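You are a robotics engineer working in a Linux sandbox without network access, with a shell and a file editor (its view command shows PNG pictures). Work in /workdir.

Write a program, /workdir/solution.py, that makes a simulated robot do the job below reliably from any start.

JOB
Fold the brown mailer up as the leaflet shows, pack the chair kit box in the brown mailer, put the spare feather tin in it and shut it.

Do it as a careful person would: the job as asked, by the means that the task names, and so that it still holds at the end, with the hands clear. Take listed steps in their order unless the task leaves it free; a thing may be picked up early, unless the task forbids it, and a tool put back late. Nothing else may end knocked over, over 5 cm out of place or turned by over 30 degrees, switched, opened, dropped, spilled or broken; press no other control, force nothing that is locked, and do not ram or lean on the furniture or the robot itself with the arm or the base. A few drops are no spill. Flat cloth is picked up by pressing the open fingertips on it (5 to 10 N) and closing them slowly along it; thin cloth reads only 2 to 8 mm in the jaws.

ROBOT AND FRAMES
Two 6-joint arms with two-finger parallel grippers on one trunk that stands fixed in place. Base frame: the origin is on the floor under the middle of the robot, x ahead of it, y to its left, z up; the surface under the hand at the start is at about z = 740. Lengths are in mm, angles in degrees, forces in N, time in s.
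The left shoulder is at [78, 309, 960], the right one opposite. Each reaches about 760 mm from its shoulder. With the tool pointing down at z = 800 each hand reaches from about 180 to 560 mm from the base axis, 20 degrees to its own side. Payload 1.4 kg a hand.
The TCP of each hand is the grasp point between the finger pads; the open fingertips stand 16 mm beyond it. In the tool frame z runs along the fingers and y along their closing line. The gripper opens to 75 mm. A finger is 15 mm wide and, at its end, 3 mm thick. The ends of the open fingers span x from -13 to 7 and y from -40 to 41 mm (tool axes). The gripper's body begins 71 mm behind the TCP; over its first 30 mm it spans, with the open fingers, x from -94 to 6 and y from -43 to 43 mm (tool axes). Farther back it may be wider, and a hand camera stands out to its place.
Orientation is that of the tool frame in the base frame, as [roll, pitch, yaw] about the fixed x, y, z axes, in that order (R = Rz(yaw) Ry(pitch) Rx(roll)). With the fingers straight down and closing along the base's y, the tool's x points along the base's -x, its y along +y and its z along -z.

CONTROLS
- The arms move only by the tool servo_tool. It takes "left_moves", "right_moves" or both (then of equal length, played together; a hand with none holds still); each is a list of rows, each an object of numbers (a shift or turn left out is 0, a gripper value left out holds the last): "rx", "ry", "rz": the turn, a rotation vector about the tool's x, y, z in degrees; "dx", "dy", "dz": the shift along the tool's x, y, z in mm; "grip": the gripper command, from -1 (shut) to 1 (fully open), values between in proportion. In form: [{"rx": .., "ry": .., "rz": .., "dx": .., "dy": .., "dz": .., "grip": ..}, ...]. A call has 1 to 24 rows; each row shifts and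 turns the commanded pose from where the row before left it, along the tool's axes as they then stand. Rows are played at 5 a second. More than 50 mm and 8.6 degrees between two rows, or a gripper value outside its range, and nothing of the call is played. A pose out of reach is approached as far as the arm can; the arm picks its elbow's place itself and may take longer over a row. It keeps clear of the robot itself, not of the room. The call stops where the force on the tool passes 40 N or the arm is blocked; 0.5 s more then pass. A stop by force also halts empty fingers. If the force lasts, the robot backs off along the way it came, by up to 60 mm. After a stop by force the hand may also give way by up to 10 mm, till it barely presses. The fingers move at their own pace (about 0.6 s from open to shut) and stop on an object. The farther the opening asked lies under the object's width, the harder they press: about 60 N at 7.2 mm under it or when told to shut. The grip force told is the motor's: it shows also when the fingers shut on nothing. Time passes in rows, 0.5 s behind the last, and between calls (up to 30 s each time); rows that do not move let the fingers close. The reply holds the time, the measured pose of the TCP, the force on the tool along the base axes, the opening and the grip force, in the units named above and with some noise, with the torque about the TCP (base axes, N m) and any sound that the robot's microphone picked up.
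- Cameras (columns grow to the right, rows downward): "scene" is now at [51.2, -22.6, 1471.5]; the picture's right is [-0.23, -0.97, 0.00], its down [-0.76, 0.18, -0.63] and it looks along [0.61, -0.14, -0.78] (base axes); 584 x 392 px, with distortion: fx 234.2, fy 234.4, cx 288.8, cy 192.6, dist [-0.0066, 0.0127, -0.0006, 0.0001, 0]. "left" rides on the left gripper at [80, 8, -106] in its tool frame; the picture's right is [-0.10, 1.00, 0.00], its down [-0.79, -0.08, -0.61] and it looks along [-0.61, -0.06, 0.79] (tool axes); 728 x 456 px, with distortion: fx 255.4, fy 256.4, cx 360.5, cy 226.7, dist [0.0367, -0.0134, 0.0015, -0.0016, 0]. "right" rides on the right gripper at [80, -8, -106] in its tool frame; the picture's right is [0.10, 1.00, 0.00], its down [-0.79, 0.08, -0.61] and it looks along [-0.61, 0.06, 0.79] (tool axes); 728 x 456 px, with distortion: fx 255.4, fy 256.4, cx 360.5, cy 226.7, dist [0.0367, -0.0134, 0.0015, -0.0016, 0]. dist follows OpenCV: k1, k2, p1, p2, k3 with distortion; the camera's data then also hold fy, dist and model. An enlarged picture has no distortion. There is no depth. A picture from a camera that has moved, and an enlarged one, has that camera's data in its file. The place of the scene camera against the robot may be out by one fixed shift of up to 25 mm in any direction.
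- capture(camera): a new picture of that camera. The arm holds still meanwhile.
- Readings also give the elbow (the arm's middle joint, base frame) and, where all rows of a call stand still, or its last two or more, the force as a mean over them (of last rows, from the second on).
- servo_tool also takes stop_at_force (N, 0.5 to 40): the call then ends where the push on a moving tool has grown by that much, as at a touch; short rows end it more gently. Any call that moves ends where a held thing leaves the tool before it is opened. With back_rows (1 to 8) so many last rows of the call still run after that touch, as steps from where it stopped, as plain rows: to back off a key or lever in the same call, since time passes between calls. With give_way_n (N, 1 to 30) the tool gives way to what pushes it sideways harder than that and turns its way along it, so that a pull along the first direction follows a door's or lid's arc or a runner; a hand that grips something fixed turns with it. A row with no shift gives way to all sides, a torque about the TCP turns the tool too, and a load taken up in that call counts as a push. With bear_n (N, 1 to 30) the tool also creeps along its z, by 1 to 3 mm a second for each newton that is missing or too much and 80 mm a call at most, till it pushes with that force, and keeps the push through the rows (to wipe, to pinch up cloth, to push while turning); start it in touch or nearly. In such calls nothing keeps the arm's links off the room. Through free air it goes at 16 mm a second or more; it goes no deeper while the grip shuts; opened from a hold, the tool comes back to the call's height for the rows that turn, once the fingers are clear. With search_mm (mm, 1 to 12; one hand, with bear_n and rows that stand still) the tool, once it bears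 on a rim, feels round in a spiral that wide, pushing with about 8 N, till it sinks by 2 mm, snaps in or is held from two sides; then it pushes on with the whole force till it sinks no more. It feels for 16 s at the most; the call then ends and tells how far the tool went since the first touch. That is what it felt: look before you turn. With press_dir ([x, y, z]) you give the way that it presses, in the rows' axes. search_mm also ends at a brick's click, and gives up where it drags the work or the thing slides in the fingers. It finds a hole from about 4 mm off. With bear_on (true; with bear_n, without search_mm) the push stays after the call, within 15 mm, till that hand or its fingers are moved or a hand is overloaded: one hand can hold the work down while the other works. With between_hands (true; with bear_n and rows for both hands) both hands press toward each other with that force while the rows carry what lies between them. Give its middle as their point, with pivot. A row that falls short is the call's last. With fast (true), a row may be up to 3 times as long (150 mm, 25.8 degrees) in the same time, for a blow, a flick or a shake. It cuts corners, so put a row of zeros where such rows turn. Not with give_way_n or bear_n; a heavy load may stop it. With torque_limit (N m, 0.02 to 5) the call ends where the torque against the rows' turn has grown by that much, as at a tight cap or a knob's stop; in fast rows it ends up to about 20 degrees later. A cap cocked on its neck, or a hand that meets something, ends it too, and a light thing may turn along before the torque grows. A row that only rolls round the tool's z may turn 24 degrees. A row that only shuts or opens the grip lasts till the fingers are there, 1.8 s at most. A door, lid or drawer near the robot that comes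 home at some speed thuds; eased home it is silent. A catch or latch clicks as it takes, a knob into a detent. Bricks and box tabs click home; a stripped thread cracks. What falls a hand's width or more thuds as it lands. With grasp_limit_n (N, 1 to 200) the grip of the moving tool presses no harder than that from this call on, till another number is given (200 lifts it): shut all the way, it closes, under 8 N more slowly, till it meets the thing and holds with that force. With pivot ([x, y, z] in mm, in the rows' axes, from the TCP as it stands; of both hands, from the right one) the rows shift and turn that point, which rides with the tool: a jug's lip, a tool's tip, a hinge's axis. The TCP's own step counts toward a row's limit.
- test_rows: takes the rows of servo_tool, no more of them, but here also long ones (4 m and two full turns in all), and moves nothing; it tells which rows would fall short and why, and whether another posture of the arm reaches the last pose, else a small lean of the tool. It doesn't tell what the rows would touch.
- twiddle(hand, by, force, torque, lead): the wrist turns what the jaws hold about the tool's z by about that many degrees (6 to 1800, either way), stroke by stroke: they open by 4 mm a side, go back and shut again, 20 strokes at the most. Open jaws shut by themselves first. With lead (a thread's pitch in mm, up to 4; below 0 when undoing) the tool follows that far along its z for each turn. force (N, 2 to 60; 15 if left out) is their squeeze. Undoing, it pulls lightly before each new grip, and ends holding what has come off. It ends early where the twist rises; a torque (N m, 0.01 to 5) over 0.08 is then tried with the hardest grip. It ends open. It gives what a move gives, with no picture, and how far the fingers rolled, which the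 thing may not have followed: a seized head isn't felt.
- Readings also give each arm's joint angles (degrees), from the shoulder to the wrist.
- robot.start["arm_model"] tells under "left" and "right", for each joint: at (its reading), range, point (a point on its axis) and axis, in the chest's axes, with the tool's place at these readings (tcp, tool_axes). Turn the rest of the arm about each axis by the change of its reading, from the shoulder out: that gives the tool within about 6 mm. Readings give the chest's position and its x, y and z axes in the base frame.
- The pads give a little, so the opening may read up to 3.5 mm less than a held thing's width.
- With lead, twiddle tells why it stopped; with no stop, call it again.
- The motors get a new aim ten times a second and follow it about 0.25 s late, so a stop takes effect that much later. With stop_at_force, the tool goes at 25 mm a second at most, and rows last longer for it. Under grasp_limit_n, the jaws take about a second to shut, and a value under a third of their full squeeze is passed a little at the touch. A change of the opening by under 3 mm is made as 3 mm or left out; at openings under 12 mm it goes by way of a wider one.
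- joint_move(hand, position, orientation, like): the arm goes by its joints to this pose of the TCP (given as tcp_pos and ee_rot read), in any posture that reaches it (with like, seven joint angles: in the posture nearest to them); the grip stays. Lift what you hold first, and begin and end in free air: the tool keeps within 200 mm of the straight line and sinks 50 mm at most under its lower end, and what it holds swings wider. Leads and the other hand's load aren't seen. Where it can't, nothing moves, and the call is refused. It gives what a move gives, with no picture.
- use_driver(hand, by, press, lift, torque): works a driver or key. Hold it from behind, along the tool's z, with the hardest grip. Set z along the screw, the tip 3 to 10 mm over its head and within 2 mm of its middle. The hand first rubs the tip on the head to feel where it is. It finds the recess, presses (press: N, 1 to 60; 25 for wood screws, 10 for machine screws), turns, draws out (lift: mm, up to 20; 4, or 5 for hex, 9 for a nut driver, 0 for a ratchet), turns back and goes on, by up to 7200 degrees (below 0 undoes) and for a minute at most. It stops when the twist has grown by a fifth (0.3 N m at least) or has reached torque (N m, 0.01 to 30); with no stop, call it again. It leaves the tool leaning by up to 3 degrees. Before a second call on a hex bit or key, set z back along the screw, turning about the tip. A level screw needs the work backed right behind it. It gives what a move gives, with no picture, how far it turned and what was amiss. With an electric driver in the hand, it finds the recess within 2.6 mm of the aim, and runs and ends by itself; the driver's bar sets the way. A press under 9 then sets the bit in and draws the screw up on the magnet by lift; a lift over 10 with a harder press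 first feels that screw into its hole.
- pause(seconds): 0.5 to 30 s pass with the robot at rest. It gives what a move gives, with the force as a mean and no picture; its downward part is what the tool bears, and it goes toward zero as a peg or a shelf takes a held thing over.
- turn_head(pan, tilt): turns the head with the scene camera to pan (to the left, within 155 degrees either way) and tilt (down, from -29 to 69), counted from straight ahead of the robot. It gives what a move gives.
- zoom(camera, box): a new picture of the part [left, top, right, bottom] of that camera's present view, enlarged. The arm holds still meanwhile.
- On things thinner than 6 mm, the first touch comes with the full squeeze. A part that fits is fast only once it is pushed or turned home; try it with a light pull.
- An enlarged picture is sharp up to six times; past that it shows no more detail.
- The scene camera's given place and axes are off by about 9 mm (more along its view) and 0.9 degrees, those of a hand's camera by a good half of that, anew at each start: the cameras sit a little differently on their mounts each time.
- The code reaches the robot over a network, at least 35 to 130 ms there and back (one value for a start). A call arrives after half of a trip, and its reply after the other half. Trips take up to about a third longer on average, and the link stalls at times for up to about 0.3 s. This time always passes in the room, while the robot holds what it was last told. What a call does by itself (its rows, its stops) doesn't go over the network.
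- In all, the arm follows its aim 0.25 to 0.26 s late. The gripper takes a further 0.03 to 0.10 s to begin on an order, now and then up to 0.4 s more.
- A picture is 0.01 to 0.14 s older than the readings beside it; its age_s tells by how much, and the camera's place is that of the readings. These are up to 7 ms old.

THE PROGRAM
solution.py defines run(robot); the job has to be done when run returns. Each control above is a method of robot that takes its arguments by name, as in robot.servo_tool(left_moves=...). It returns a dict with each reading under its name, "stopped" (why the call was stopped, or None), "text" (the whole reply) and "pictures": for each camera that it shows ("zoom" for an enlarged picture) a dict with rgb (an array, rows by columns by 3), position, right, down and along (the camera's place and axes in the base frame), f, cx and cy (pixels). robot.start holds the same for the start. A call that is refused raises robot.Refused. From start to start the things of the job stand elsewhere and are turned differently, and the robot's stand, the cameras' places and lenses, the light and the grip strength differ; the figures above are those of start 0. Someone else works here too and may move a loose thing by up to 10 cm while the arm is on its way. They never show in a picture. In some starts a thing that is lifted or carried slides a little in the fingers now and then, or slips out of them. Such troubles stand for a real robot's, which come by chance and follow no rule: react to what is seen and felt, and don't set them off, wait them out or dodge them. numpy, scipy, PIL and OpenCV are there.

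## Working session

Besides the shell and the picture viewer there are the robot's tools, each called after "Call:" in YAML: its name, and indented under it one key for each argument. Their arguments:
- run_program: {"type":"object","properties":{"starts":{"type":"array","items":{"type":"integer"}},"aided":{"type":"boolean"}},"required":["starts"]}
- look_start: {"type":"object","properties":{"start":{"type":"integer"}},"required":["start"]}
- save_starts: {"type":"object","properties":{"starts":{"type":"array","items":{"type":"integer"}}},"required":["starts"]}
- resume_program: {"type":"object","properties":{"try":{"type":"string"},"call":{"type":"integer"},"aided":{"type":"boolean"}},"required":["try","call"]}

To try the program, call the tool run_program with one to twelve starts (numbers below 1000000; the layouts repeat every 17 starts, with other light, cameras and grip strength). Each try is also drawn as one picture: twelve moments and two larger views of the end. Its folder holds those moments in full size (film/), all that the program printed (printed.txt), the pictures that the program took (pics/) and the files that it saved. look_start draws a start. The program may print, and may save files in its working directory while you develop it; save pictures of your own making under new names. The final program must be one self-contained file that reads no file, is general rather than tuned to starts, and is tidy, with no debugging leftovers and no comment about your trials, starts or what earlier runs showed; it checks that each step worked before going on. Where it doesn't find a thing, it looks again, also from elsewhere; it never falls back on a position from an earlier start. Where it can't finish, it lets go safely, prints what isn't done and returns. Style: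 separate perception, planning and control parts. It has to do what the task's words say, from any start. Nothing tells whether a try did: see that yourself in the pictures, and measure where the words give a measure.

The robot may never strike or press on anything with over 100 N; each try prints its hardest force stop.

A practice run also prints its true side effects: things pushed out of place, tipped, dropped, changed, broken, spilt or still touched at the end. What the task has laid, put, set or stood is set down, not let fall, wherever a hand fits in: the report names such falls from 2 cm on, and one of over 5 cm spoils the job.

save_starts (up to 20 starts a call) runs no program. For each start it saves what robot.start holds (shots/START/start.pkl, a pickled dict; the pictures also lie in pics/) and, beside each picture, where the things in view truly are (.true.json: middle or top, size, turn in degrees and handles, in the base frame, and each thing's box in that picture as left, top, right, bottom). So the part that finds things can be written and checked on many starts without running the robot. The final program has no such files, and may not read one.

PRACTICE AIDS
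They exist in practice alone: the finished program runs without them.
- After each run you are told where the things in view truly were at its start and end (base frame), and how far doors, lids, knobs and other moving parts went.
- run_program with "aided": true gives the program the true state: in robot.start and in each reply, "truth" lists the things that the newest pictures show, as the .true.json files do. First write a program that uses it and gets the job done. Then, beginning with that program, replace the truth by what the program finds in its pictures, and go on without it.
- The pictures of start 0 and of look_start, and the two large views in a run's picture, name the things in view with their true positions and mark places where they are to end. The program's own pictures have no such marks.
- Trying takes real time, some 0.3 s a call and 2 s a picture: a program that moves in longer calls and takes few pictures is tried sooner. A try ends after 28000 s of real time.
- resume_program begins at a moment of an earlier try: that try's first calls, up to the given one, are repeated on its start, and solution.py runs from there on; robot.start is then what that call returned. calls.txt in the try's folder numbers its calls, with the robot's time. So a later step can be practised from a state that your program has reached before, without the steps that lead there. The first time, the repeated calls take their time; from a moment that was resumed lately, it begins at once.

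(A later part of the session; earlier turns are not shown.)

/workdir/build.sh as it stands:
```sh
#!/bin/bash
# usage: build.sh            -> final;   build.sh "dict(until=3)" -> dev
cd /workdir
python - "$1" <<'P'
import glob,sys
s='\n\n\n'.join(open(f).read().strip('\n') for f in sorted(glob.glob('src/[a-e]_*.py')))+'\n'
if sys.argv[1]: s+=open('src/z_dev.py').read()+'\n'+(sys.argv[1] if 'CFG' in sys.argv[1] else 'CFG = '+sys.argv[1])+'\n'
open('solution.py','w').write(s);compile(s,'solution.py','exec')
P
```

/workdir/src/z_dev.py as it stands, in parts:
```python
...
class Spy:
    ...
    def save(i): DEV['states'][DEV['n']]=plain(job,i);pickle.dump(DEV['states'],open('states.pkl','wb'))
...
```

View /workdir/work/m3.png

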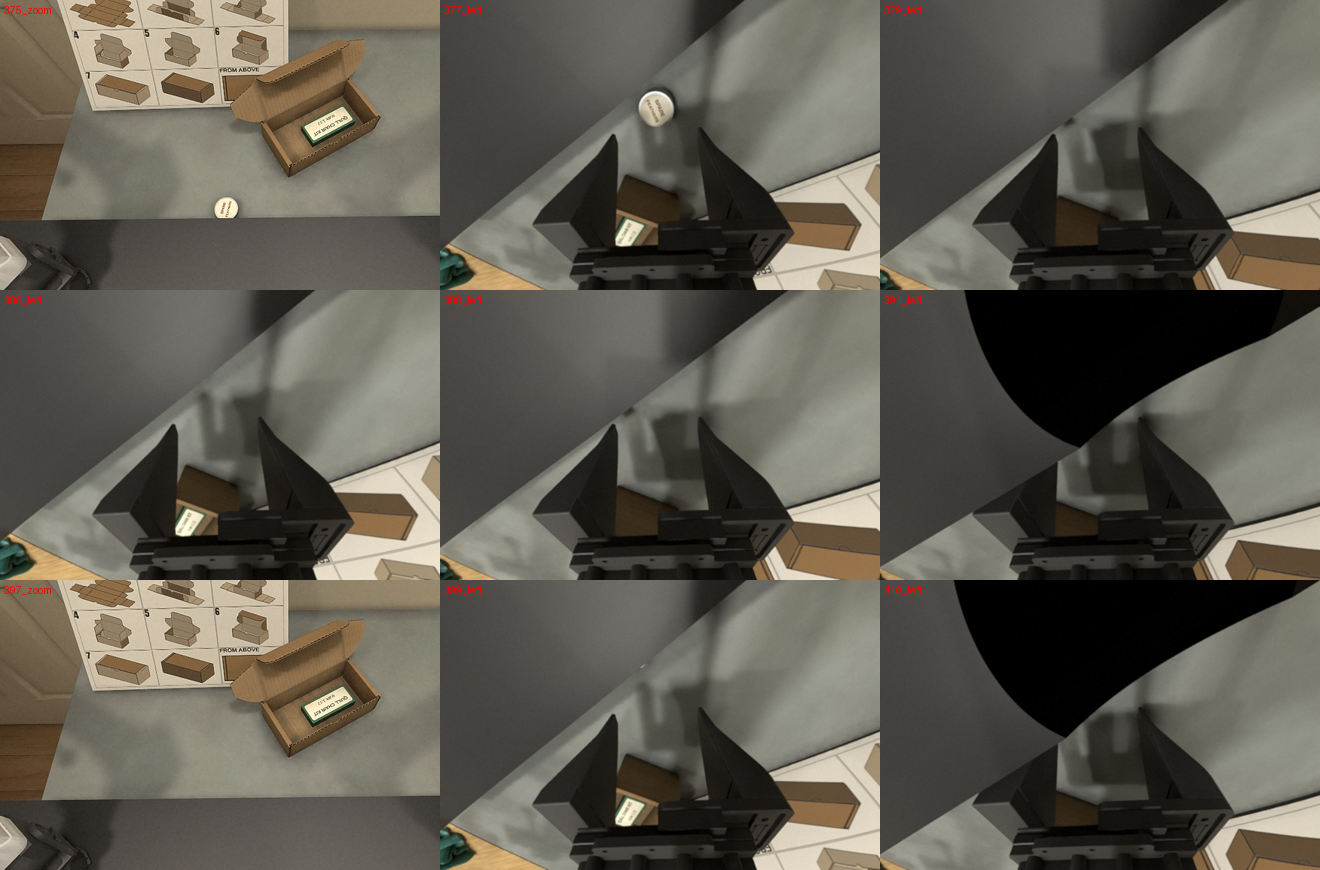

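View /workdir/work/m4.png

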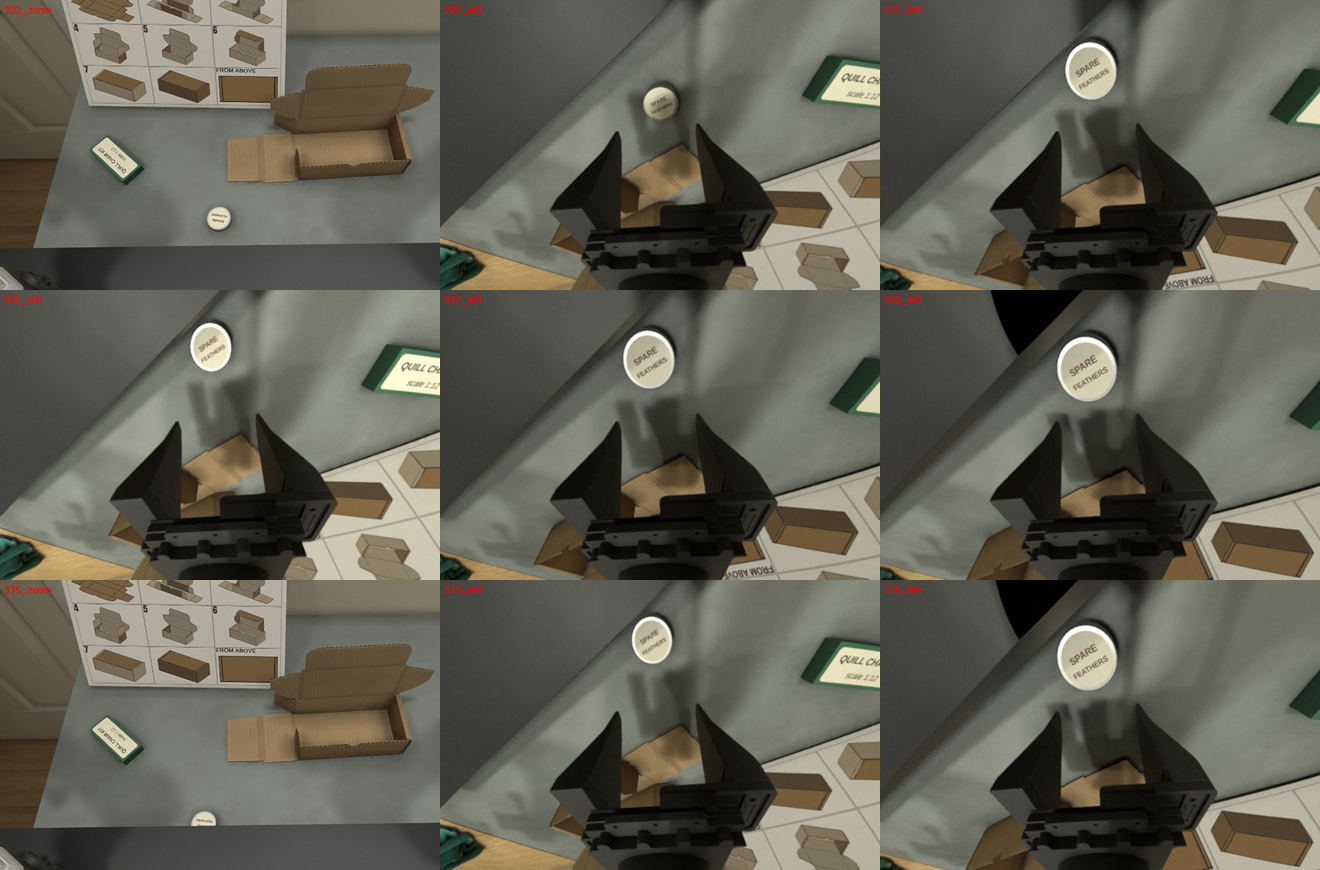

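View /workdir/work/m2.png

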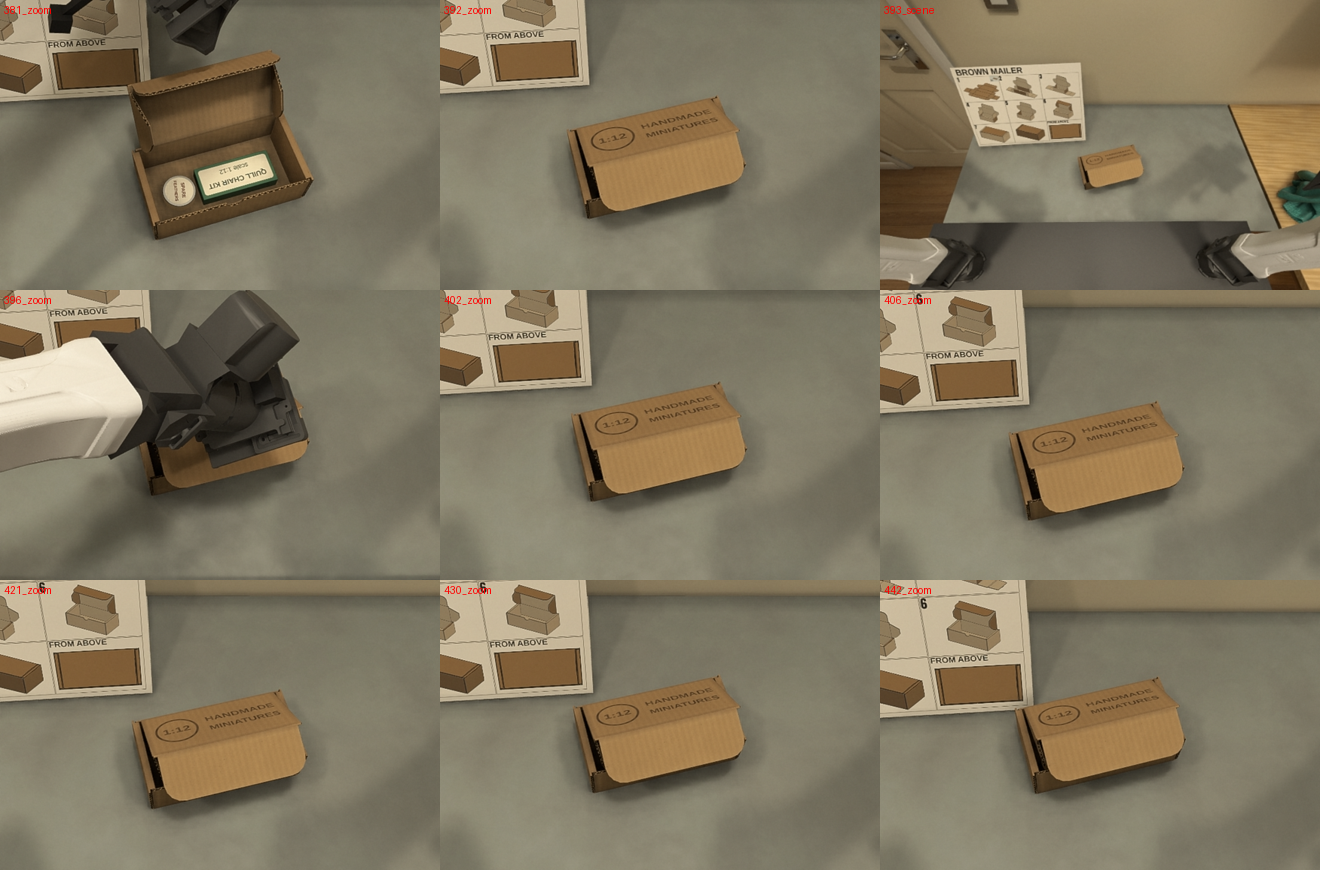

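```bash
cd /workdir; sed -n 8,35p src/c_plan.py; sed -n 180,310p src/c_plan.py; grep -n "def body_gap" -B8 -A14 src/a_model.py; sed -n 8,98p src/b_zeyes.py
```

```text
NEAR_BODY = 270
RADII = {'kit': norm(KIT_SIZE[:2]) / 2, 'tin': TIN_SIZE[0] / 2}
SPOT_SEARCH = (mesh(range(-70, 71, 14), range(-270, 141, 22), range(-21, 29, 7)),
               mesh(range(-9, 10, 3), range(-15, 16, 5), range(-4, 5, 2)))
PARKED = {hand: solve(hand, (vec(215, 520 * s, 1000), tool(55 * s, 0))) for hand, s in SIDE.items()}


class Room:
    """The table and the things on and around it that the hands and the mailer must keep off."""

    def __init__(self, table, leaflet):
        self.table, self.leaflet, self.goods = table, leaflet, {}

    def gap(self, points, goods=()):
        """Distance from the leaflet with its stand, the wall behind the table, the clutter to its right, and these goods."""
        x, y, z = np.moveaxis(apply(inverse(on_table(self.leaflet)), points), -1, 0)
        beyond = np.stack([z * sind(30) - x * cosd(30), x - 215, np.abs(y) - 212, z - 260], -1)
        gaps = [norm(np.maximum(beyond, 0)) + np.minimum(beyond.max(-1), 0), self.table[0] + TABLE_SIZE[0] - points[..., 0],
                np.maximum(points[..., 1] - self.table[1] + 70, z - 15)]
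        return np.min(gaps + [self.good_gap(name, points) for name in goods], 0)

    def good_gap(self, name, points):
        half = SIZES[name] / 2
        return box_gap(apply(inverse(on_table(self.goods[name])), points) - Z * half[2], half)

    def inside(self, points):
        """How far points lie inside the table's edges."""
        return -box_gap(points[..., :2] - self.table - TABLE_SIZE / 2, TABLE_SIZE / 2)
    def viewpoints(self, hand, mount, spot, random):
        """Widely differing joint angles from which a hand's camera sees the flat blank, in an order with short ways."""
        n = 8000
        R = rot(Z, random.uniform(-180, 180, n)) @ rot(Y, 180 - random.uniform(0, 68, n)) @ rot(Z, random.uniform(-180, 180, n))
        along = turn(R, mount[1] @ (0, -sind(10), cosd(10)))
        target = apply(on_table(spot + (WORK_SPOT - spot) * [0.5, 0.5, 0]), random.uniform([-10, -90, 0], [120, 90, 0], (n, 3)))
        p = target - along * random.uniform(230, 390, (n, 1)) - R @ mount[0]
        q = self.calibrations[hand].joints_for((p, R))
        q = q[(along[:, 2] < -0.6) & (joint_margin(q) > 10) & (q[:, 2] < 150) & (p[:, 0] > 240) & (p[:, 2] < 1000)]
        points, radii = arm_shape(hand, self.calibrations[hand].posture(q), 75)
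        clear = (np.minimum(self.room.gap(points) - 60, points[..., 2] - TABLE_Z - 85) - radii).min(-1)
        q = q[(clear > 0) & (trunk_gap(hand, q, 75) > 20) & ((points[..., 1] * SIDE[hand] - radii).min(-1) > -420)]
        if len(q) < 2 * SIGHTINGS:
            raise Trouble(f'the {hand} hand cannot look at the blank')
        chosen = [PARKED[hand]]
        for _ in range(SIGHTINGS + 6):
            chosen.append(q[norm((q[:, None] - chosen) * [1.5, 1.5, 1.5, 1, 1, 0.6]).min(1).argmax()])
        for i in range(1, SIGHTINGS):
            chosen[i:SIGHTINGS + 1] = sorted(chosen[i:SIGHTINGS + 1], key=lambda q: np.abs(q - chosen[i - 1]).max())
        return chosen[1:]


class Space:
    """Free air as it is at one moment for one hand, between the room, the mailer and the other arm."""

    def __init__(self, planner, hand, spot, angles, other_arm, goods):
        self.hand, self.calibration, self.room, self.goods = hand, planner.calibrations[hand], planner.room, goods
        self.doubt = 0 if self.calibration.fitted else 35
        self.to_mailer, self.card, rim = inverse(on_table(spot)), stacked(panel_poses(angles)), card_points(angles)
        self.extent = rim.min(0) - 70, rim.max(0) + 70
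        points, radii = other_arm
        self.other_hand, self.other_balls = cKDTree(points[radii == 0]), (points[radii > 0], radii[radii > 0])

    def clearance(self, q, width):
        points, radii = arm_shape(self.hand, self.calibration.posture(q), width, True)
        local = apply(self.to_mailer, points)
        gaps = np.minimum(self.room.gap(points) - 10, local[..., 2])
        near = ((local > self.extent[0]) & (local < self.extent[1])).all(-1)
        gaps[near] = np.minimum(gaps[near], card_gap(self.card, local[near]))
        for name in self.goods:
            gaps = np.minimum(gaps, self.room.good_gap(name, points))
        some = (radii > 0) | (np.arange(len(radii)) % 4 == 0)
        other = np.minimum(self.other_hand.query(points[:, some], distance_upper_bound=110)[0],
                           (norm(points[:, some, None] - self.other_balls[0]) - self.other_balls[1]).min(-1))
        return np.min([(gaps - radii).min(-1) - self.doubt, (other - radii[some]).min(-1) - 18,
                       trunk_gap(self.hand, q, width) + 4], 0)

    def route(self, start, goal, width, random, need=16):
        """Joint angles to pass, in straight lines, from start to goal."""
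        ends = np.array([start, goal])
        at_ends = self.clearance(ends, width)

        def free(a, b):
            samples = random.permutation(np.linspace(a, b, int(np.abs(a - b).max() / 2.5) + 3)[1:-1])
            for q in np.split(samples, [4, 14]):
                needs = np.minimum((at_ends - 2 + 0.3 * np.abs(q[:, None] - ends).max(-1)).min(-1), need)
                if len(q) and (self.clearance(q, width) < needs).any():
                    return False
            return True
        if free(start, goal):
            return [goal]
        p, R = forward(self.hand, ends)[:2]
        vias = [q for lift in (60 * Z, -70 * R[:, :, 2], 140 * Z) for q in solve(self.hand, (p + lift, R))]
        vias += [start + (goal - start) * random.random() + random.normal(size=6) * (5 + i / 14) for i in range(600)]
        reached = [], []
        for via in vias:
            via = np.clip(via, JOINT_RANGE[:, 0] + 3, JOINT_RANGE[:, 1] - 3)
            if self.clearance(via[None], width)[0] < need:
                continue
            links = [free(end, via) for end in ends]
            if all(links):
                return [via, goal]
            for side in np.flatnonzero(links):
                reached[side].append(via)
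                for partner in sorted(reached[1 - side], key=lambda q: norm(q - via))[:5]:
                    if free(via, partner):
                        return ([partner, via] if side else [via, partner]) + [goal]
        raise Trouble(f'no free way was found for the {self.hand} hand')

    def carry(self, name, start, yaw, opening, rise, ends):
        """The keys (in the world) that come down by rise, grasp a good and take it, low, along the best of these ends.

        An end is a list of points for the good and its azimuth at them, or None where any will do.
        Near the robot's body the hand may lean away from it.
        """
        options, turns = [], range(0, 360, 180 if name == 'kit' else 30)
        for points, final in ends:
            low = np.linspace(start + 30 * Z, points[0], 8)
            low[1:-1, 0] = np.maximum(low[1:-1, 0], NEAR_BODY + np.interp(low[1:-1, 1], [100, 200], [-55, 35]))
            way, shares = [start, *low, *points[1:]], np.r_[0, np.linspace(0, 1, 8), np.ones(len(points) - 1)]
            for tilt, turned, lean in product((15, 0, 28), turns, (0, 7) if start[0] < NEAR_BODY + 50 else (0,)):
                azimuth = turned + (yaw if name == 'kit' else final or 0)
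                for spin in (0, 40, -40) if final is None else wrap(final - azimuth) + np.array([0, 360, -360]):
                    keys = [grasp_key(point, azimuth + spin * t, tilt, lean * (1 - t)) for point, t in zip(way, shares)]
                    cost = abs(spin) / 60 + norm(np.diff(way, axis=0)).sum() / 150 + (tilt > 20) * 2 + lean / 2
                    options.append(([shifted(keys[0], rise)] + keys, cost))
        poses = [np.array([[key[i] for key in keys] for keys, cost in options]) for i in (0, 1)]
        q = self.calibration.joints_for((poses[0] - poses[1] @ TIP, poses[1]))
        costs = np.array([cost for keys, cost in options]) + norm(np.maximum(16 - joint_margin(q), 0))
        best = np.inf, None
        for i in np.argsort(costs)[:120]:
            if costs[i] >= best[0]:
                break
            if min(*joint_margin(q[i]), *trunk_gap('left', q[i, :2], opening), *trunk_gap('left', q[i], RELEASE)) > 3:
                gaps = np.r_[self.clearance(q[i, :2], opening), self.clearance(q[i, 2:], RELEASE)]
                on_floor = poses[0][i, :, 2] < TABLE_Z + 20
                gaps = np.r_[gaps + 10 * on_floor, self.clearance((q[i, 2:-2] + q[i, 3:-1]) / 2, RELEASE)]
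                if gaps.min() > 2:
                    best = min(best, (costs[i] + norm(np.maximum(16 - gaps, 0)), i))
        if best[1] is None:
            raise NoWay(f'no way was found to carry the {name}')
        return options[best[1]][0]
class Eyes:
    """Takes the pictures and keeps what they tell about the room, the goods and the mailer.

    The world frame is set by the blank as the scene camera first sees it; the hands are calibrated against it.
    """

    def __init__(self, robot, rig):
        self.robot, self.rig = robot, rig
        self.mounts = {hand: chain(inverse(rig.pose(hand)), camera_pose(robot.start['pictures'][hand])) for hand in SIDE}
        self.fix, self.wide, self.room = WORLD, None, None
        self.spot, self.angles, self.packed = None, {}, {}

    def scene_view(self, reply):
        picture, = reply['pictures'].values()
        return View(picture, chain(self.fix, camera_pose(picture))).balance(TABLE_MIDDLE)

    def overview(self):
        self.wide = self.scene_view(self.robot.capture(camera='scene'))
        return self.wide

    def close_up(self, points):
        pixels, size = self.wide.project(points.reshape(-1, 3)), vec(*self.wide.light.shape[::-1])
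        half = size / 2 * np.clip((np.ptp(pixels, axis=0) / size).max() + 0.05, self.wide.picture['f'] / CLOSEST, 1)
        middle = np.clip((pixels.min(0) + pixels.max(0)) / 2, half, size - half)
        return self.scene_view(self.robot.zoom(camera='scene', box=np.r_[middle - half, middle + half].tolist()))

    def hand_view(self, hand):
        """A hand camera's picture, and the joint readings that go with it."""
        picture = self.robot.capture(camera=hand)['pictures'][hand]
        q = solve(hand, chain(camera_pose(picture), inverse(self.mounts[hand])))
        return View(picture, self.rig.calibrations[hand].camera(q, self.mounts[hand])), q

    def survey(self, pan, tilt):
        """Finds the blank, corrects the scene camera's pose by it, and finds the rest of the room."""
        self.robot.turn_head(pan=pan, tilt=tilt)
        self.fix = WORLD
        spot, fit = spot_blank(self.overview())
        if fit < 0.3:
            raise Trouble('the blank was not found')
        view = self.close_up(apply(on_table(spot), card_points({})))
        seen = camera_from_blank(view, spot)[0]
        yaw = rvec(view.pose[1] @ seen[1].T)[2]
        gauge = (view.pose[0] - rot(Z, yaw) @ seen[0]) * [1, 1, 0], rot(Z, yaw)
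        self.spot = vec(*chain(gauge, on_table(spot))[0][:2], spot[2] + yaw)
        self.fix = chain(chain(gauge, seen), inverse(view.pose))
        self.wide.pose = chain(self.fix, self.wide.pose)
        leaflet, fit = spot_leaflet(self.wide)
        if fit < 1.2:
            raise Trouble('the leaflet was not found')
        self.room = Room(spot_table(self.wide, self.spot, leaflet), leaflet)
        if self.look_at_goods(SIZES):
            raise Trouble('the kit box or the tin was not found')

    def shift_world(self, shift):
        room, move = self.room, (shift, np.eye(3))
        self.fix, self.wide.pose, self.spot = chain(move, self.fix), chain(move, self.wide.pose), self.spot + shift
        room.table, room.leaflet = room.table + shift[:2], room.leaflet + shift
        room.goods = {name: spot + shift for name, spot in room.goods.items()}

    def sighting(self, hand):
        """Where the flat blank shows a hand's camera to be."""
        view, q = self.hand_view(hand)
        found, fit = spot_blank(view.balance(TABLE_MIDDLE), self.spot)
        if fit < 0.16:
            raise Trouble('the blank is not in view')
        view.pose = chain(chain(on_table(self.spot), inverse(on_table(found))), view.pose)
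        return Sighting(q, self.mounts[hand], *camera_from_blank(view, self.spot))

    def look(self, loose=None, guesses=({},), reach=12, spring=0, hidden=False):
        """Follows the mailer and its hinges, beginning with each guess at what has changed.

        Loose tells how far single hinges may be off, spring how far all that a touch can move. A poor fit at the old
        place counts only if the mailer is mostly hidden by an arm, or is not found anywhere else.
        """
        def slack(shape):
            usual = {name: degrees for name, degrees in springy(shape, spring or 8).items() if spring or name in ('back', 'lid')}
            return {**usual, **(loose or {})}
        evidence = partial(Evidence, hiding=self.rig.in_sight(), table_corner=self.room.table)
        shapes, tracks = [{**self.angles, **guess} for guess in guesses], []
        for search in (None, (110, 20), (280, 60)):
            spot = track_mailer(evidence(self.overview()), self.spot, shapes[0], {}, search).spot if search else self.spot
            picture = evidence(self.close_up(apply(on_table(spot), np.vstack([card_points(shape) for shape in shapes]))))
            tracks.append(max((track_mailer(picture, spot, shape, slack(shape), (reach, 2 + reach / 6)) for shape in shapes),
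                              key=lambda track: track.score))
            if tracks[-1].fit > GOOD_FIT or hidden and tracks[0].fit > POOR_FIT:
                break
        best = tracks[-1] if tracks[-1].fit > GOOD_FIT else tracks[0]
        if best.fit <= POOR_FIT:
            raise Trouble('the mailer does not look as expected')
        self.spot, self.angles = best.spot, settled(best.angles)
```

```bash
cd /workdir; grep -n "^def tuck_key" -B3 -A95 src/c_keys.py | cut -d- -f2- ; cd work; python - <<'E'
from PIL import Image
fs=[('144_start242','381_zoom'),('144_start242','392_zoom'),('144_start242','402_zoom'),('144_start242','442_zoom')]
o=Image.new('RGB',(1280,960))
for i,(d,f) in enumerate(fs):
    im=Image.open(f'/workdir/runs/{d}/pics/{f}.png').convert('RGB');w,h=im.size
    o.paste(im.crop((int(.24*w),int(.12*h),int(.78*w),int(.85*h))).resize((640,480),Image.LANCZOS),(640*(i%2),480*(i//2)))
o.save('m2.png')
E
```

```text
RELEASE = 55


290:def tuck_key(angles):
    """The jaws on both faces of the tuck flap, coming over its free edge from the left."""
    p, R = panel_poses(angles)['tuck']
    z = -Y * sind(40) - R[:, 0] * cosd(40)
    x = np.cross(R[:, 2], z)
    x = x * np.sign(x[1])
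    return Key(p + R @ [242.3, 50, CARD / 2], np.c_[x, np.cross(z, x), z], CARD, grip=0, card=angles)


15, 20), (-30, 45), (-45, 75), (-55, 100), (-60, 120), (-62, 135))):
    return [tuck_key({**TRAY, 'lid': lid, 'tuck': tuck}) for lid, tuck in rows]


def wing_keys(s, angles):
    """The lid gives way while the wing is pushed round, so the stroke leads it."""
    name, keys = ('wing', s), []
    for angle, out, lead, force in ((-34, 45, 0, 0), (10, 43, 9, 3), (52, 42, 10, 3.3), (84, 43, 4, 3), (110, 43, -3, 3),
                                    (140, 42, -10, 3), (167, 42, -15, 3)):
        angle += 0 if keys else angles.get(name, 0)
        if not keys or angle > angles.get(name, 0) - 8:
            shape = {**angles, 'lid': angles['lid'] + lead, name: angle}
            keys.append(push(shape, name, 170.5, s * (92.3 + out), tool(-s * 50, 66), force))
    return keys


def shut_keys(angles):
    """The open fingers fork over the crease between lid and tuck flap: one lowers the lid, the other steers the flap in."""
    def point(lid, tuck, along, clear=0):
        return on_panel({**TRAY, 'lid': lid, 'tuck': tuck}, 'tuck' if along > 0 else 'lid', 216.3 + along, 0, -clear)[0]

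    def fork(lid, tuck, middle, y, width, force):
        z = np.cross(Y, y) * cosd(34) - Y * sind(34)
        return Key(middle, np.c_[np.cross(y, z), y, z], width, -force * Z, card={'lid': lid, 'tuck': tuck})

    def one(lid, tuck, along, slope, width, force, clear=1.5):
        y = vec(cosd(slope), 0, sind(slope))
        return fork(lid, tuck, point(lid, tuck, along, clear) + y * np.sign(along) * width / 2, y, width, force)

    def both(lid, tuck, back, force):
        a, b = point(lid, tuck, -back), point(lid, tuck, 35)
        key = fork(lid, tuck, (a + b) / 2, (a - b) / norm(a - b), norm(a - b) - 1, force)
        return key._replace(p=key.p - 1.5 * key.R[:, 2])
    low, slope = min(angles['lid'], 32), -8 + 0.6 * max(angles['lid'] - 20, 0)
    catch = [one(angles['lid'], min(angles['tuck'], 78), 35, slope, 52, 2, 5.5), one(low + 8, 92, 35, slope, 50, 2),
             one(max(0, low + 10), 104, 35, slope, 44, 2), both(max(15, low + 12), 106, 20, 3)]
    lower = [both(30, 108, 24, 3), both(45, 112, 26, 3.5), both(56, 115, 26, 3.5), both(62, 115, 26, 3.5),
             both(67, 114, 26, 3.5), one(70, 110, -26, 26, 56, 5), one(76, 100, -26, 22, 75, 5),
             one(84, 100, -26, 15, 75, 7), one(92, 100, -26, 10, 75, 7), one(92, 100, -26, 10, 75, 14)]
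    return lower[-4:] if angles['lid'] > 70 else catch + [key for key in lower if key.card['lid'] > low + 12]


def slot_for(name, packed):
    """The goods lie in a row that has to leave room for the lid's wings at both ends."""
    return SLOTS[name] + (packed['kit'][1] - SLOTS['kit'][1]) * Y if name == 'tin' else SLOTS[name]


def packing_ways(slot, inside):
    """Low round the left wing, over the left wall, and down in front of the tuck flap's edge."""
    down = [slot + 25 * Z, slot - 2 * Z]
    over = [*np.linspace((-16, 140, 92), slot + (-16, 0, 89), 3), slot + (-10, 0, 55)]
    lane = [(130, 250, 30), (45, 244, 30), (21, 234, 30), (6, 218, 30), (3, 190, 35)]
    ways = [[lane[max(i, entry)] for i in range(len(lane))] + [(0, 175, 92), *over, *down] for entry in range(len(lane))]
    return np.array([down] if inside else ways)


def grasp_key(point, azimuth, tilt, lean=0):
    """The jaws round a good whose underside's middle is at the point; the kit box lies along the azimuth."""
    return Key(point + (6 + lean / 2) * Z, rot(Y, lean) @ tool(azimuth, tilt), KIT_SIZE[1], grip=0)


# ---------------------------------------------------------------- the stages of the job

# What a stage needs room for: the keys of the working hand, those that the other hand holds the mailer with, and
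# the mailer's shape; and the spot on the table that suits both arms best where nothing is in the way.
Stage = namedtuple('Stage', 'hand keys holds shape best clamp', defaults=(None, None))
WORK_SPOT = vec(372, -135, 2)
RAISED_BACK = {'back': 88, ('back ear', 1): -33, ('back ear', -1): -33}


def front_wall_stage(stance):
    stand, stroke = fold_keys(stance, 45)
    return Stage(stance.hand, [crack_stand(stance), crack_keys(stance, 62, stance.lean)[-1], stand, *stroke[1:3],
                               shifted(opened(stroke[2], 75), 40 * Z), shifted(crack_stand(stance), 50 * Z)], [], {'front': 55})


def lay_out_stages():
    shape, stages = {'front': 90, **RAISED_BACK}, {}
    rod = [rod_key(*row) for row in ROD]
    stages['back'] = Stage('right', rod_entry() + rod + overbend_keys() + [drawn_back(rod_at(72), 90)],
                           [LIFTED, BASE_HOLD, FLAP_HOLD], {'front': 75}, vec(342, -140, 0), LIFT_CLAMP)

    def held(name, clamp, keys, best, holds=()):
        holds = [*holds, clamp_approach(clamp, shape)[-1], pinned(clamp.key)]
        stages[name] = Stage(OTHER[clamp.hand], keys, holds, shape, best, clamp)
    for s, clamp in ((-1, front_clamp('left')), (1, side_clamp('right', 34))):
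        for name in (('front ear', s), ('back ear', s)):
            stroke = ear_keys(name, shape)
            held(name, clamp, [drawn_back(stroke[0], 30)] + stroke, WORK_SPOT)
        reach, rolled, _, clear = lock_keys(s)
        held(('inner', s), clamp, flap_entry(s) + roll_keys(s) + reach + [rolled[-1], clear]
             + ([drawn_back(upright_keys(80)[0], 30)] + upright_keys(80) if s < 0 else []), WORK_SPOT, [flap_lift(clamp, s)])
        shape = {**shape, **locked_side(s)}
    held('tuck', side_clamp('right', 34), [drawn_back(tuck_key(TRAY), 60)] + tuck_keys(), WORK_SPOT)
    shape = {**shape, 'lid': -24, 'tuck': 70}
    points = [slot + z * Z for slot in SLOTS.values() for z in (0, 60)] + [vec(6, 218, 30)]
```

View /workdir/work/m2.png

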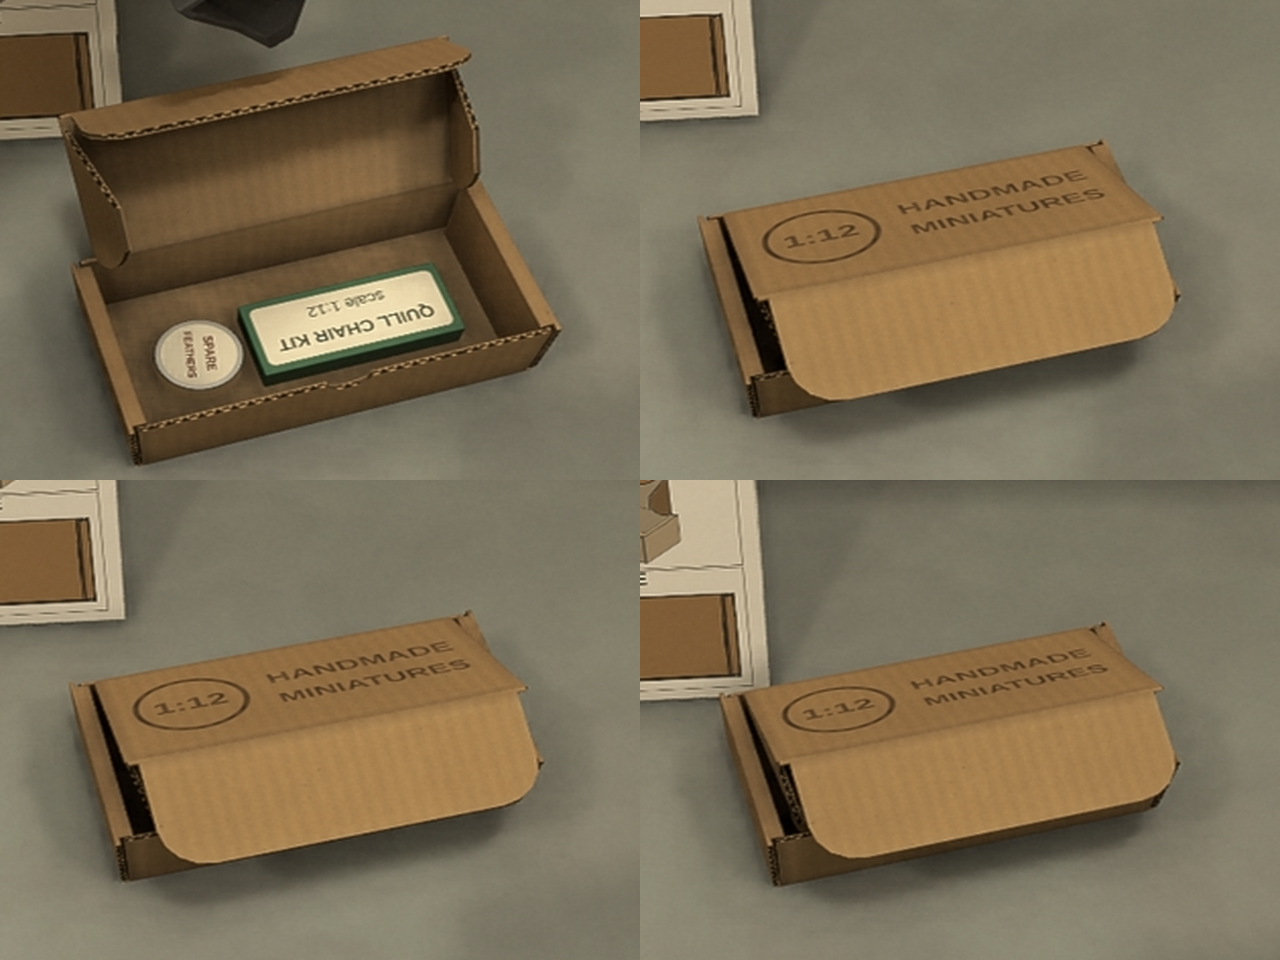

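```bash
cd /workdir; ./build.sh "dict(fails=3)"; grep -n "def trunk_gap" -B10 -A12 src/a_model.py | cut -d- -f2-; sed -n 310,330p src/c_keys.py >/dev/null; grep -n "stages\['lid'\]\|stages\['pack'\]" -A2 src/c_keys.py; sed -n 161,169p src/d_move.py; sed -n 204,268p src/d_move.py
```

```text
    finger, body = SKINS[fine]
    finger = finger + Y * width / 2
    points = apply(posture, np.vstack([finger, finger * [1, -1, 1], body]))
    return np.concatenate([points, link_balls(hand, posture)], -2), np.r_[np.zeros(points.shape[-2]), LINK_RADII]


def plate_gap(points):
    return box_gap(points - [0, 0, 824], [162, 431, 32])


289:def trunk_gap(hand, q, width):
    """How far a joint aim stays from the zone that the robot keeps free around its own body."""
    points, radii = arm_shape(hand, forward(hand, q), width)
    points, radii = points[..., :-8, :], np.maximum(radii[:-8] - 6, 0)
    column = np.hypot(np.hypot(points[..., 0] - 35, np.abs(points[..., 1]) - 300),
                      np.maximum(np.abs(points[..., 2] - 921) - 71, 0)) - 80
    return (np.minimum(plate_gap(points), column) - radii).min(-1) - 4


# ---------------------------------------------------------------- the mailer

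CARD = 3.0
WALL = 65.0
395:    stages['pack'] = Stage('left', [grasp_key(point, -90, 15) for point in points], [], shape, vec(364, -88, 29))
396-    for s, clamp in ((1, side_clamp('right')), (-1, front_clamp('left', 50))):
397-        stroke = wing_keys(s, shape)
--
401:    stages['lid'] = Stage('left', [shifted(stroke[0], 35 * Z)] + stroke, [], shape, vec(342, -54, 17))
402-    return stages
403-
    def approach(self, hand, key):
        """Goes to a key; a mailer that no hand holds is then checked to be still in its place."""
        spot = self.eyes.spot
        self.go_to(hand, key)
        if not self.hold:
            self.eyes.look()
            if apart(spot, self.eyes.spot) > 14:
                raise Trouble('the mailer has moved')

    def let_go(self):
        if self.hold:
            above, astride = clamp_entry(self.hold.clamp, self.hold.angles)
            self.move_hold([self.hold.clamp.key, astride, above], 14)
            if not any(is_locked(self.eyes.angles, s) for s in (1, -1)):
                self.eyes.angles['front'] = self.hold.angles['front']
            self.hold = None

    def stand_clear(self):
        """Both hands away from the table, and a new look at all that is on it."""
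        if not all(map(self.parked, SIDE)):
            self.let_go()
            self.park(*SIDE)
            self.eyes.look(spring=10)
            self.eyes.look_at_goods(list(self.eyes.room.goods))

    def take(self, clamp):
        if self.hold and self.hold.clamp == clamp:
            return
        self.stand_clear()
        above, astride = clamp_entry(clamp, self.eyes.angles)
        self.approach(clamp.hand, above)
        self.hold = Hold(clamp, self.eyes.spot, dict(self.eyes.angles))
        self.move(clamp.hand, [above, astride, clamp.key], 14, grasp_limit_n=40)
        if not 1 < self.rig.grip(clamp.hand, [clamp.key.width + 13] * 4 + [0] * 4) < clamp.key.width + 5:
            raise Trouble('the fingers missed the wall')
        self.move_hold([pinned(clamp.key)], 5)
        if clamp.wall == 'front':
            self.eyes.angles['front'] = 90
        self.eyes.look()

    def carry(self, end):
        """Takes the held mailer to a spot, just off the table."""
        key, start = self.hold.clamp.key, self.hold.spot
        goal = start + end - self.eyes.spot
        way = [placed(shifted(key, 10 * Z), spot) for spot in np.linspace(start, goal, int(apart(start, goal) / 20) + 2)]
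        self.rig.move(self.hold.clamp.hand, [placed(key, start)] + way + [placed(k, goal) for k in (key, pinned(key))], 20, 4)
        self.hold, self.eyes.spot = self.hold._replace(spot=goal), end
        self.eyes.look({name: reach for name, reach in springy(self.eyes.angles, 6).items() if name != 'front'})

    def prepare(self, stage, but=None):
        """Puts the mailer where the stage has room, the goods (but one) out of its way, and the holding hand in its place."""
        planner, best, carried = self.planner, self.planner.best_spot(stage), 0
        for _ in range(9):
            spot, shape, held = self.eyes.spot, self.eyes.angles, self.hold and self.hold.clamp
            clamp, end = None, spot
            if not planner.will_do(stage, spot, best, carried):
                clamp, end = planner.carries([c for c in (held, stage.clamp) if c] + free_clamps(shape), shape, spot, best)[0]
            goods = planner.in_the_way(lambda names: planner.margin(stage, best if clamp else spot, set(names) - {but}))
            if clamp:
                goods += planner.in_the_way(lambda names: planner.leg_margin(clamp.hand, [clamp.key], shape, spot, end, names))
            if goods:
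                self.set_aside(goods[0])
            elif clamp:
                self.take(clamp)
                self.park(OTHER[clamp.hand])
                self.carry(end)
                carried += end is best
            elif held == stage.clamp:
                return
            elif stage.clamp:
                self.take(stage.clamp)
            else:
                self.stand_clear()
        raise Trouble('the mailer could not be put in place')
```

Call:
run_program:
  starts: [242,236,240]
  aided: true

```text
start 242: the program ran to its end; ended at 823 s after 357 calls; force stops 0; side effects: none; picture: runs/145_start242/film.png
truly, at the start (base frame, mm): brown mailer middle [349.0, -184.0, 741.0], turned -112.0 degrees; chair kit box middle [295.0, 55.0, 751.0], turned 150.0 degrees; brown mailer inside top [353.0, -185.0, 743.0], turned -112.0 degrees; spare feather tin middle [256.0, 201.0, 749.0], turned 142.0 degrees; brown mailer front wall middle [272.0, -153.0, 741.0], turned to 0.0 degrees (shut 90.0, open 0.0); brown mailer left front ear middle [318.0, -39.0, 741.0], turned to -0.0 degrees (shut 90.0, open 0.0); brown mailer right front ear middle [227.0, -267.0, 741.0], turned to -0.0 degrees (shut 90.0, open 0.0); brown mailer right outer wall middle [299.0, -310.0, 741.0], turned to -0.0 degrees (shut 90.0, open 0.0); brown mailer back wall middle [428.0, -215.0, 741.0], turned to -0.0 degrees (shut 90.0, open 0.0); brown mailer left outer wall middle [400.0, -57.0, 741.0], turned to -0.0 degrees (shut 90.0, open 0.0); brown mailer left wall top middle [413.0, -24.0, 741.0], turned to -0.0 degrees (shut 90.0, open 0.0); brown mailer right wall top middle [286.0, -343.0, 741.0], turned to -0.0 degrees (shut 90.0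, open 0.0); brown mailer left inner wall middle [426.0, 8.0, 741.0], turned to -0.0 degrees (shut 90.0, open 0.0); brown mailer right back ear middle [381.0, -328.0, 741.0], turned to 0.0 degrees (shut 90.0, open 0.0); brown mailer left back ear middle [471.0, -100.0, 741.0], turned to 0.0 degrees (shut 90.0, open 0.0); brown mailer right inner wall middle [273.0, -376.0, 741.0], turned to -0.0 degrees (shut 90.0, open 0.0)
truly, at the end (base frame, mm): brown mailer middle [357.0, -65.0, 741.0], turned -74.0 degrees; spare feather tin middle [338.0, -14.0, 752.0], turned -175.0 degrees; brown mailer right wall top middle [385.0, -161.0, 806.0], turned to 91.1 degrees (shut 90.0, open 0.0); brown mailer right outer wall middle [385.0, -164.0, 774.0], turned to 89.6 degrees (shut 90.0, open 0.0); brown mailer right inner wall middle [383.0, -158.0, 775.0], turned to 88.3 degrees (shut 90.0, open 0.0)
truly, parts that move: brown mailer front wall turns from 90 (shut) to 0 (open) degrees: 0 at the start, 0 to 138.1 on the way, 89.2 at the end; brown mailer left front ear turns from 90 (shut) to 0 (open) degrees: -0 at the start, -4.7 to 153.2 on the way, 89.4 at the end; brown mailer right front ear turns from 90 (shut) to 0 (open) degrees: -0 at the start, -4.7 to 151.2 on the way, 89.4 at the end; brown mailer right outer wall turns from 90 (shut) to 0 (open) degrees: -0 at the start, -0 to 90.4 on the way, 89.6 at the end; brown mailer back wall turns from 90 (shut) to 0 (open) degrees: -0 at the start, -0.1 to 160.8 on the way, 91.2 at the end; brown mailer left outer wall turns from 90 (shut) to 0 (open) degrees: -0 at the start, -0.1 to 90.4 on the way, 89.6 at the end; brown mailer left wall top turns from 90 (shut) to 0 (open) degrees: -0 at the start, -0 to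 98.1 on the way, 93 at the end; brown mailer right wall top turns from 90 (shut) to 0 (open) degrees: -0 at the start, -0 to 98.1 on the way, 91.1 at the end
0 1 2 2 2 2 3 4 5 6 7 8 9 10 11 12 13 14 15 DONE []

start 236: the program ran to its end; ended at 915 s after 408 calls; force stops 0; side effects: none; picture: runs/145_start236/film.png
truly, at the start (base frame, mm): brown mailer middle [264.0, -251.0, 741.0], turned -67.0 degrees; chair kit box middle [335.0, 213.0, 751.0], turned 108.0 degrees; brown mailer inside top [268.0, -250.0, 743.0], turned -67.0 degrees; spare feather tin middle [201.0, 95.0, 749.0], turned -12.0 degrees; brown mailer back wall middle [341.0, -218.0, 741.0], turned to -0.0 degrees (shut 90.0, open 0.0); brown mailer left inner wall middle [182.0, -61.0, 741.0], turned to -0.0 degrees (shut 90.0, open 0.0); brown mailer left back ear middle [291.0, -106.0, 741.0], turned to 0.0 degrees (shut 90.0, open 0.0); brown mailer left lid wing middle [370.0, -79.0, 741.0], turned to 0.0 degrees (shut 90.0, open 0.0); brown mailer left wall top middle [196.0, -93.0, 741.0], turned to -0.0 degrees (shut 90.0, open 0.0); brown mailer right back ear middle [389.0, -331.0, 741.0], turned to 0.0 degrees (shut 90.0, open 0.0); brown mailer lid middle [417.0, -185.0, 741.0], turned to -0.0 degrees (shut 90.0, open 0.0); brown mailer front wall middle [187.0, -284.0, 741.0], turned to 0.0 degrees (shut 90.0, open 0.0); brown mailer left outer wall middle [210.0, -126.0, 741.0], turned to -0.0 degrees (shut 90.0, open 0.0); brown mailer right outer wall middle [318.0, -376.0, 741.0], turned to -0.0 degrees (shut 90.0, open 0.0); brown mailer right lid wing middle [463.0, -291.0, 741.0], turned to 0.0 degrees (shut 90.0, open 0.0); brown mailer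 right wall top middle [333.0, -409.0, 741.0], turned to -0.0 degrees (shut 90.0, open 0.0)
truly, at the end (base frame, mm): brown mailer middle [365.0, -72.0, 741.0], turned -74.0 degrees; brown mailer right wall top middle [393.0, -168.0, 807.0], turned to 90.2 degrees (shut 90.0, open 0.0)
truly, parts that move: brown mailer back wall turns from 90 (shut) to 0 (open) degrees: -0 at the start, -0.1 to 160.7 on the way, 91.2 at the end; brown mailer left inner wall turns from 90 (shut) to 0 (open) degrees: -0 at the start, -0 to 109.1 on the way, 89.1 at the end; brown mailer left back ear turns from 90 (shut) to 0 (open) degrees: 0 at the start, -71.9 to 145.9 on the way, 89.5 at the end; brown mailer left lid wing turns from 90 (shut) to 0 (open) degrees: 0 at the start, 0 to 172 on the way, 100 at the end; brown mailer left wall top turns from 90 (shut) to 0 (open) degrees: -0 at the start, -0.1 to 99.4 on the way, 90.3 at the end; brown mailer right back ear turns from 90 (shut) to 0 (open) degrees: 0 at the start, -71.9 to 150.9 on the way, 89.4 at the end; brown mailer lid turns from 90 (shut) to 0 (open) degrees: -0 at the start, -46.1 to 91.5 on the way, 91.5 at the end; brown mailer front wall turns from 90 (shut) to 0 (open) degrees: 0 at the start, 0 to 131.8 on the way, 89.2 at the end
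0 1 2 2 2 2 3 4 5 6 7 8 9 10 11 12 Trouble in the step "pack the tin": the tin is not where it was
12 13 14 15 DONE []

start 240: the program ran to its end; ended at 914 s after 393 calls; force stops 0; side effects: none; picture: runs/145_start240/film.png
truly, at the start (base frame, mm): brown mailer middle [306.0, -139.0, 741.0], turned -99.0 degrees; chair kit box middle [374.0, 238.0, 751.0], turned 49.0 degrees; brown mailer inside top [310.0, -140.0, 743.0], turned -99.0 degrees; spare feather tin middle [234.0, 107.0, 749.0], turned 80.0 degrees; brown mailer front wall middle [223.0, -126.0, 741.0], turned to -0.0 degrees (shut 90.0, open 0.0); brown mailer back wall middle [389.0, -152.0, 741.0], turned to -0.0 degrees (shut 90.0, open 0.0); brown mailer right outer wall middle [285.0, -273.0, 741.0], turned to -0.0 degrees (shut 90.0, open 0.0); brown mailer right front ear middle [206.0, -247.0, 742.0], turned to 0.0 degrees (shut 90.0, open 0.0); brown mailer right back ear middle [369.0, -273.0, 742.0], turned to 0.0 degrees (shut 90.0, open 0.0); brown mailer left outer wall middle [327.0, -5.0, 741.0], turned to 0.0 degrees (shut 90.0, open 0.0); brown mailer left front ear middle [243.0, -5.0, 741.0], turned to -0.0 degrees (shut 90.0, open 0.0); brown mailer right wall top middle [280.0, -309.0, 741.0], turned to 0.0 degrees (shut 90.0, open 0.0); brown mailer left back ear middle [406.0, -31.0, 741.0], turned to 0.0 degrees (shut 90.0, open 0.0); brown mailer lid middle [471.0, -165.0, 741.0], turned to -0.0 degrees (shut 90.0, open 0.0); brown mailer left wall top middle [332.0, 31.0, 741.0], turned to 0.0 degrees (shut 90.0, open 0.0); brown mailer right inner wall middle [274.0, -343.0, 742.0], turned to 0.0 degrees (shut 90.0, open 0.0)
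truly, at the end (base frame, mm): brown mailer middle [350.0, -71.0, 741.0], turned -73.0 degrees; spare feather tin middle [331.0, -21.0, 752.0], turned 126.0 degrees; brown mailer right wall top middle [379.0, -167.0, 806.0], turned to 90.7 degrees (shut 90.0, open 0.0); brown mailer right outer wall middle [380.0, -170.0, 774.0], turned to 89.6 degrees (shut 90.0, open 0.0); brown mailer right inner wall middle [378.0, -163.0, 775.0], turned to 88.7 degrees (shut 90.0, open 0.0)
truly, parts that move: brown mailer front wall turns from 90 (shut) to 0 (open) degrees: -0 at the start, -0 to 134.3 on the way, 89.2 at the end; brown mailer back wall turns from 90 (shut) to 0 (open) degrees: -0 at the start, -0.1 to 160.1 on the way, 91.2 at the end; brown mailer right outer wall turns from 90 (shut) to 0 (open) degrees: -0 at the start, -0.2 to 90.4 on the way, 89.6 at the end; brown mailer right front ear turns from 90 (shut) to 0 (open) degrees: 0 at the start, -0.8 to 149.7 on the way, 89.4 at the end; brown mailer right back ear turns from 90 (shut) to 0 (open) degrees: 0 at the start, -69.6 to 155 on the way, 89.4 at the end; brown mailer left outer wall turns from 90 (shut) to 0 (open) degrees: 0 at the start, -0.1 to 90.4 on the way, 89.6 at the end; brown mailer left front ear turns from 90 (shut) to 0 (open) degrees: -0 at the start, -0.8 to 148.2 on the way, 89.4 at the end; brown mailer right wall top turns from 90 (shut) to 0 (open) degrees: 0 at the start, -0.1 to 98 on the way, 90.7 at the end
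0 1 2 2 2 2 2 3 4 5 6 7 8 9 10 11 12 Trouble in the step "pack the tin": the tin is not where it was
12 13 14 15 DONE []
```

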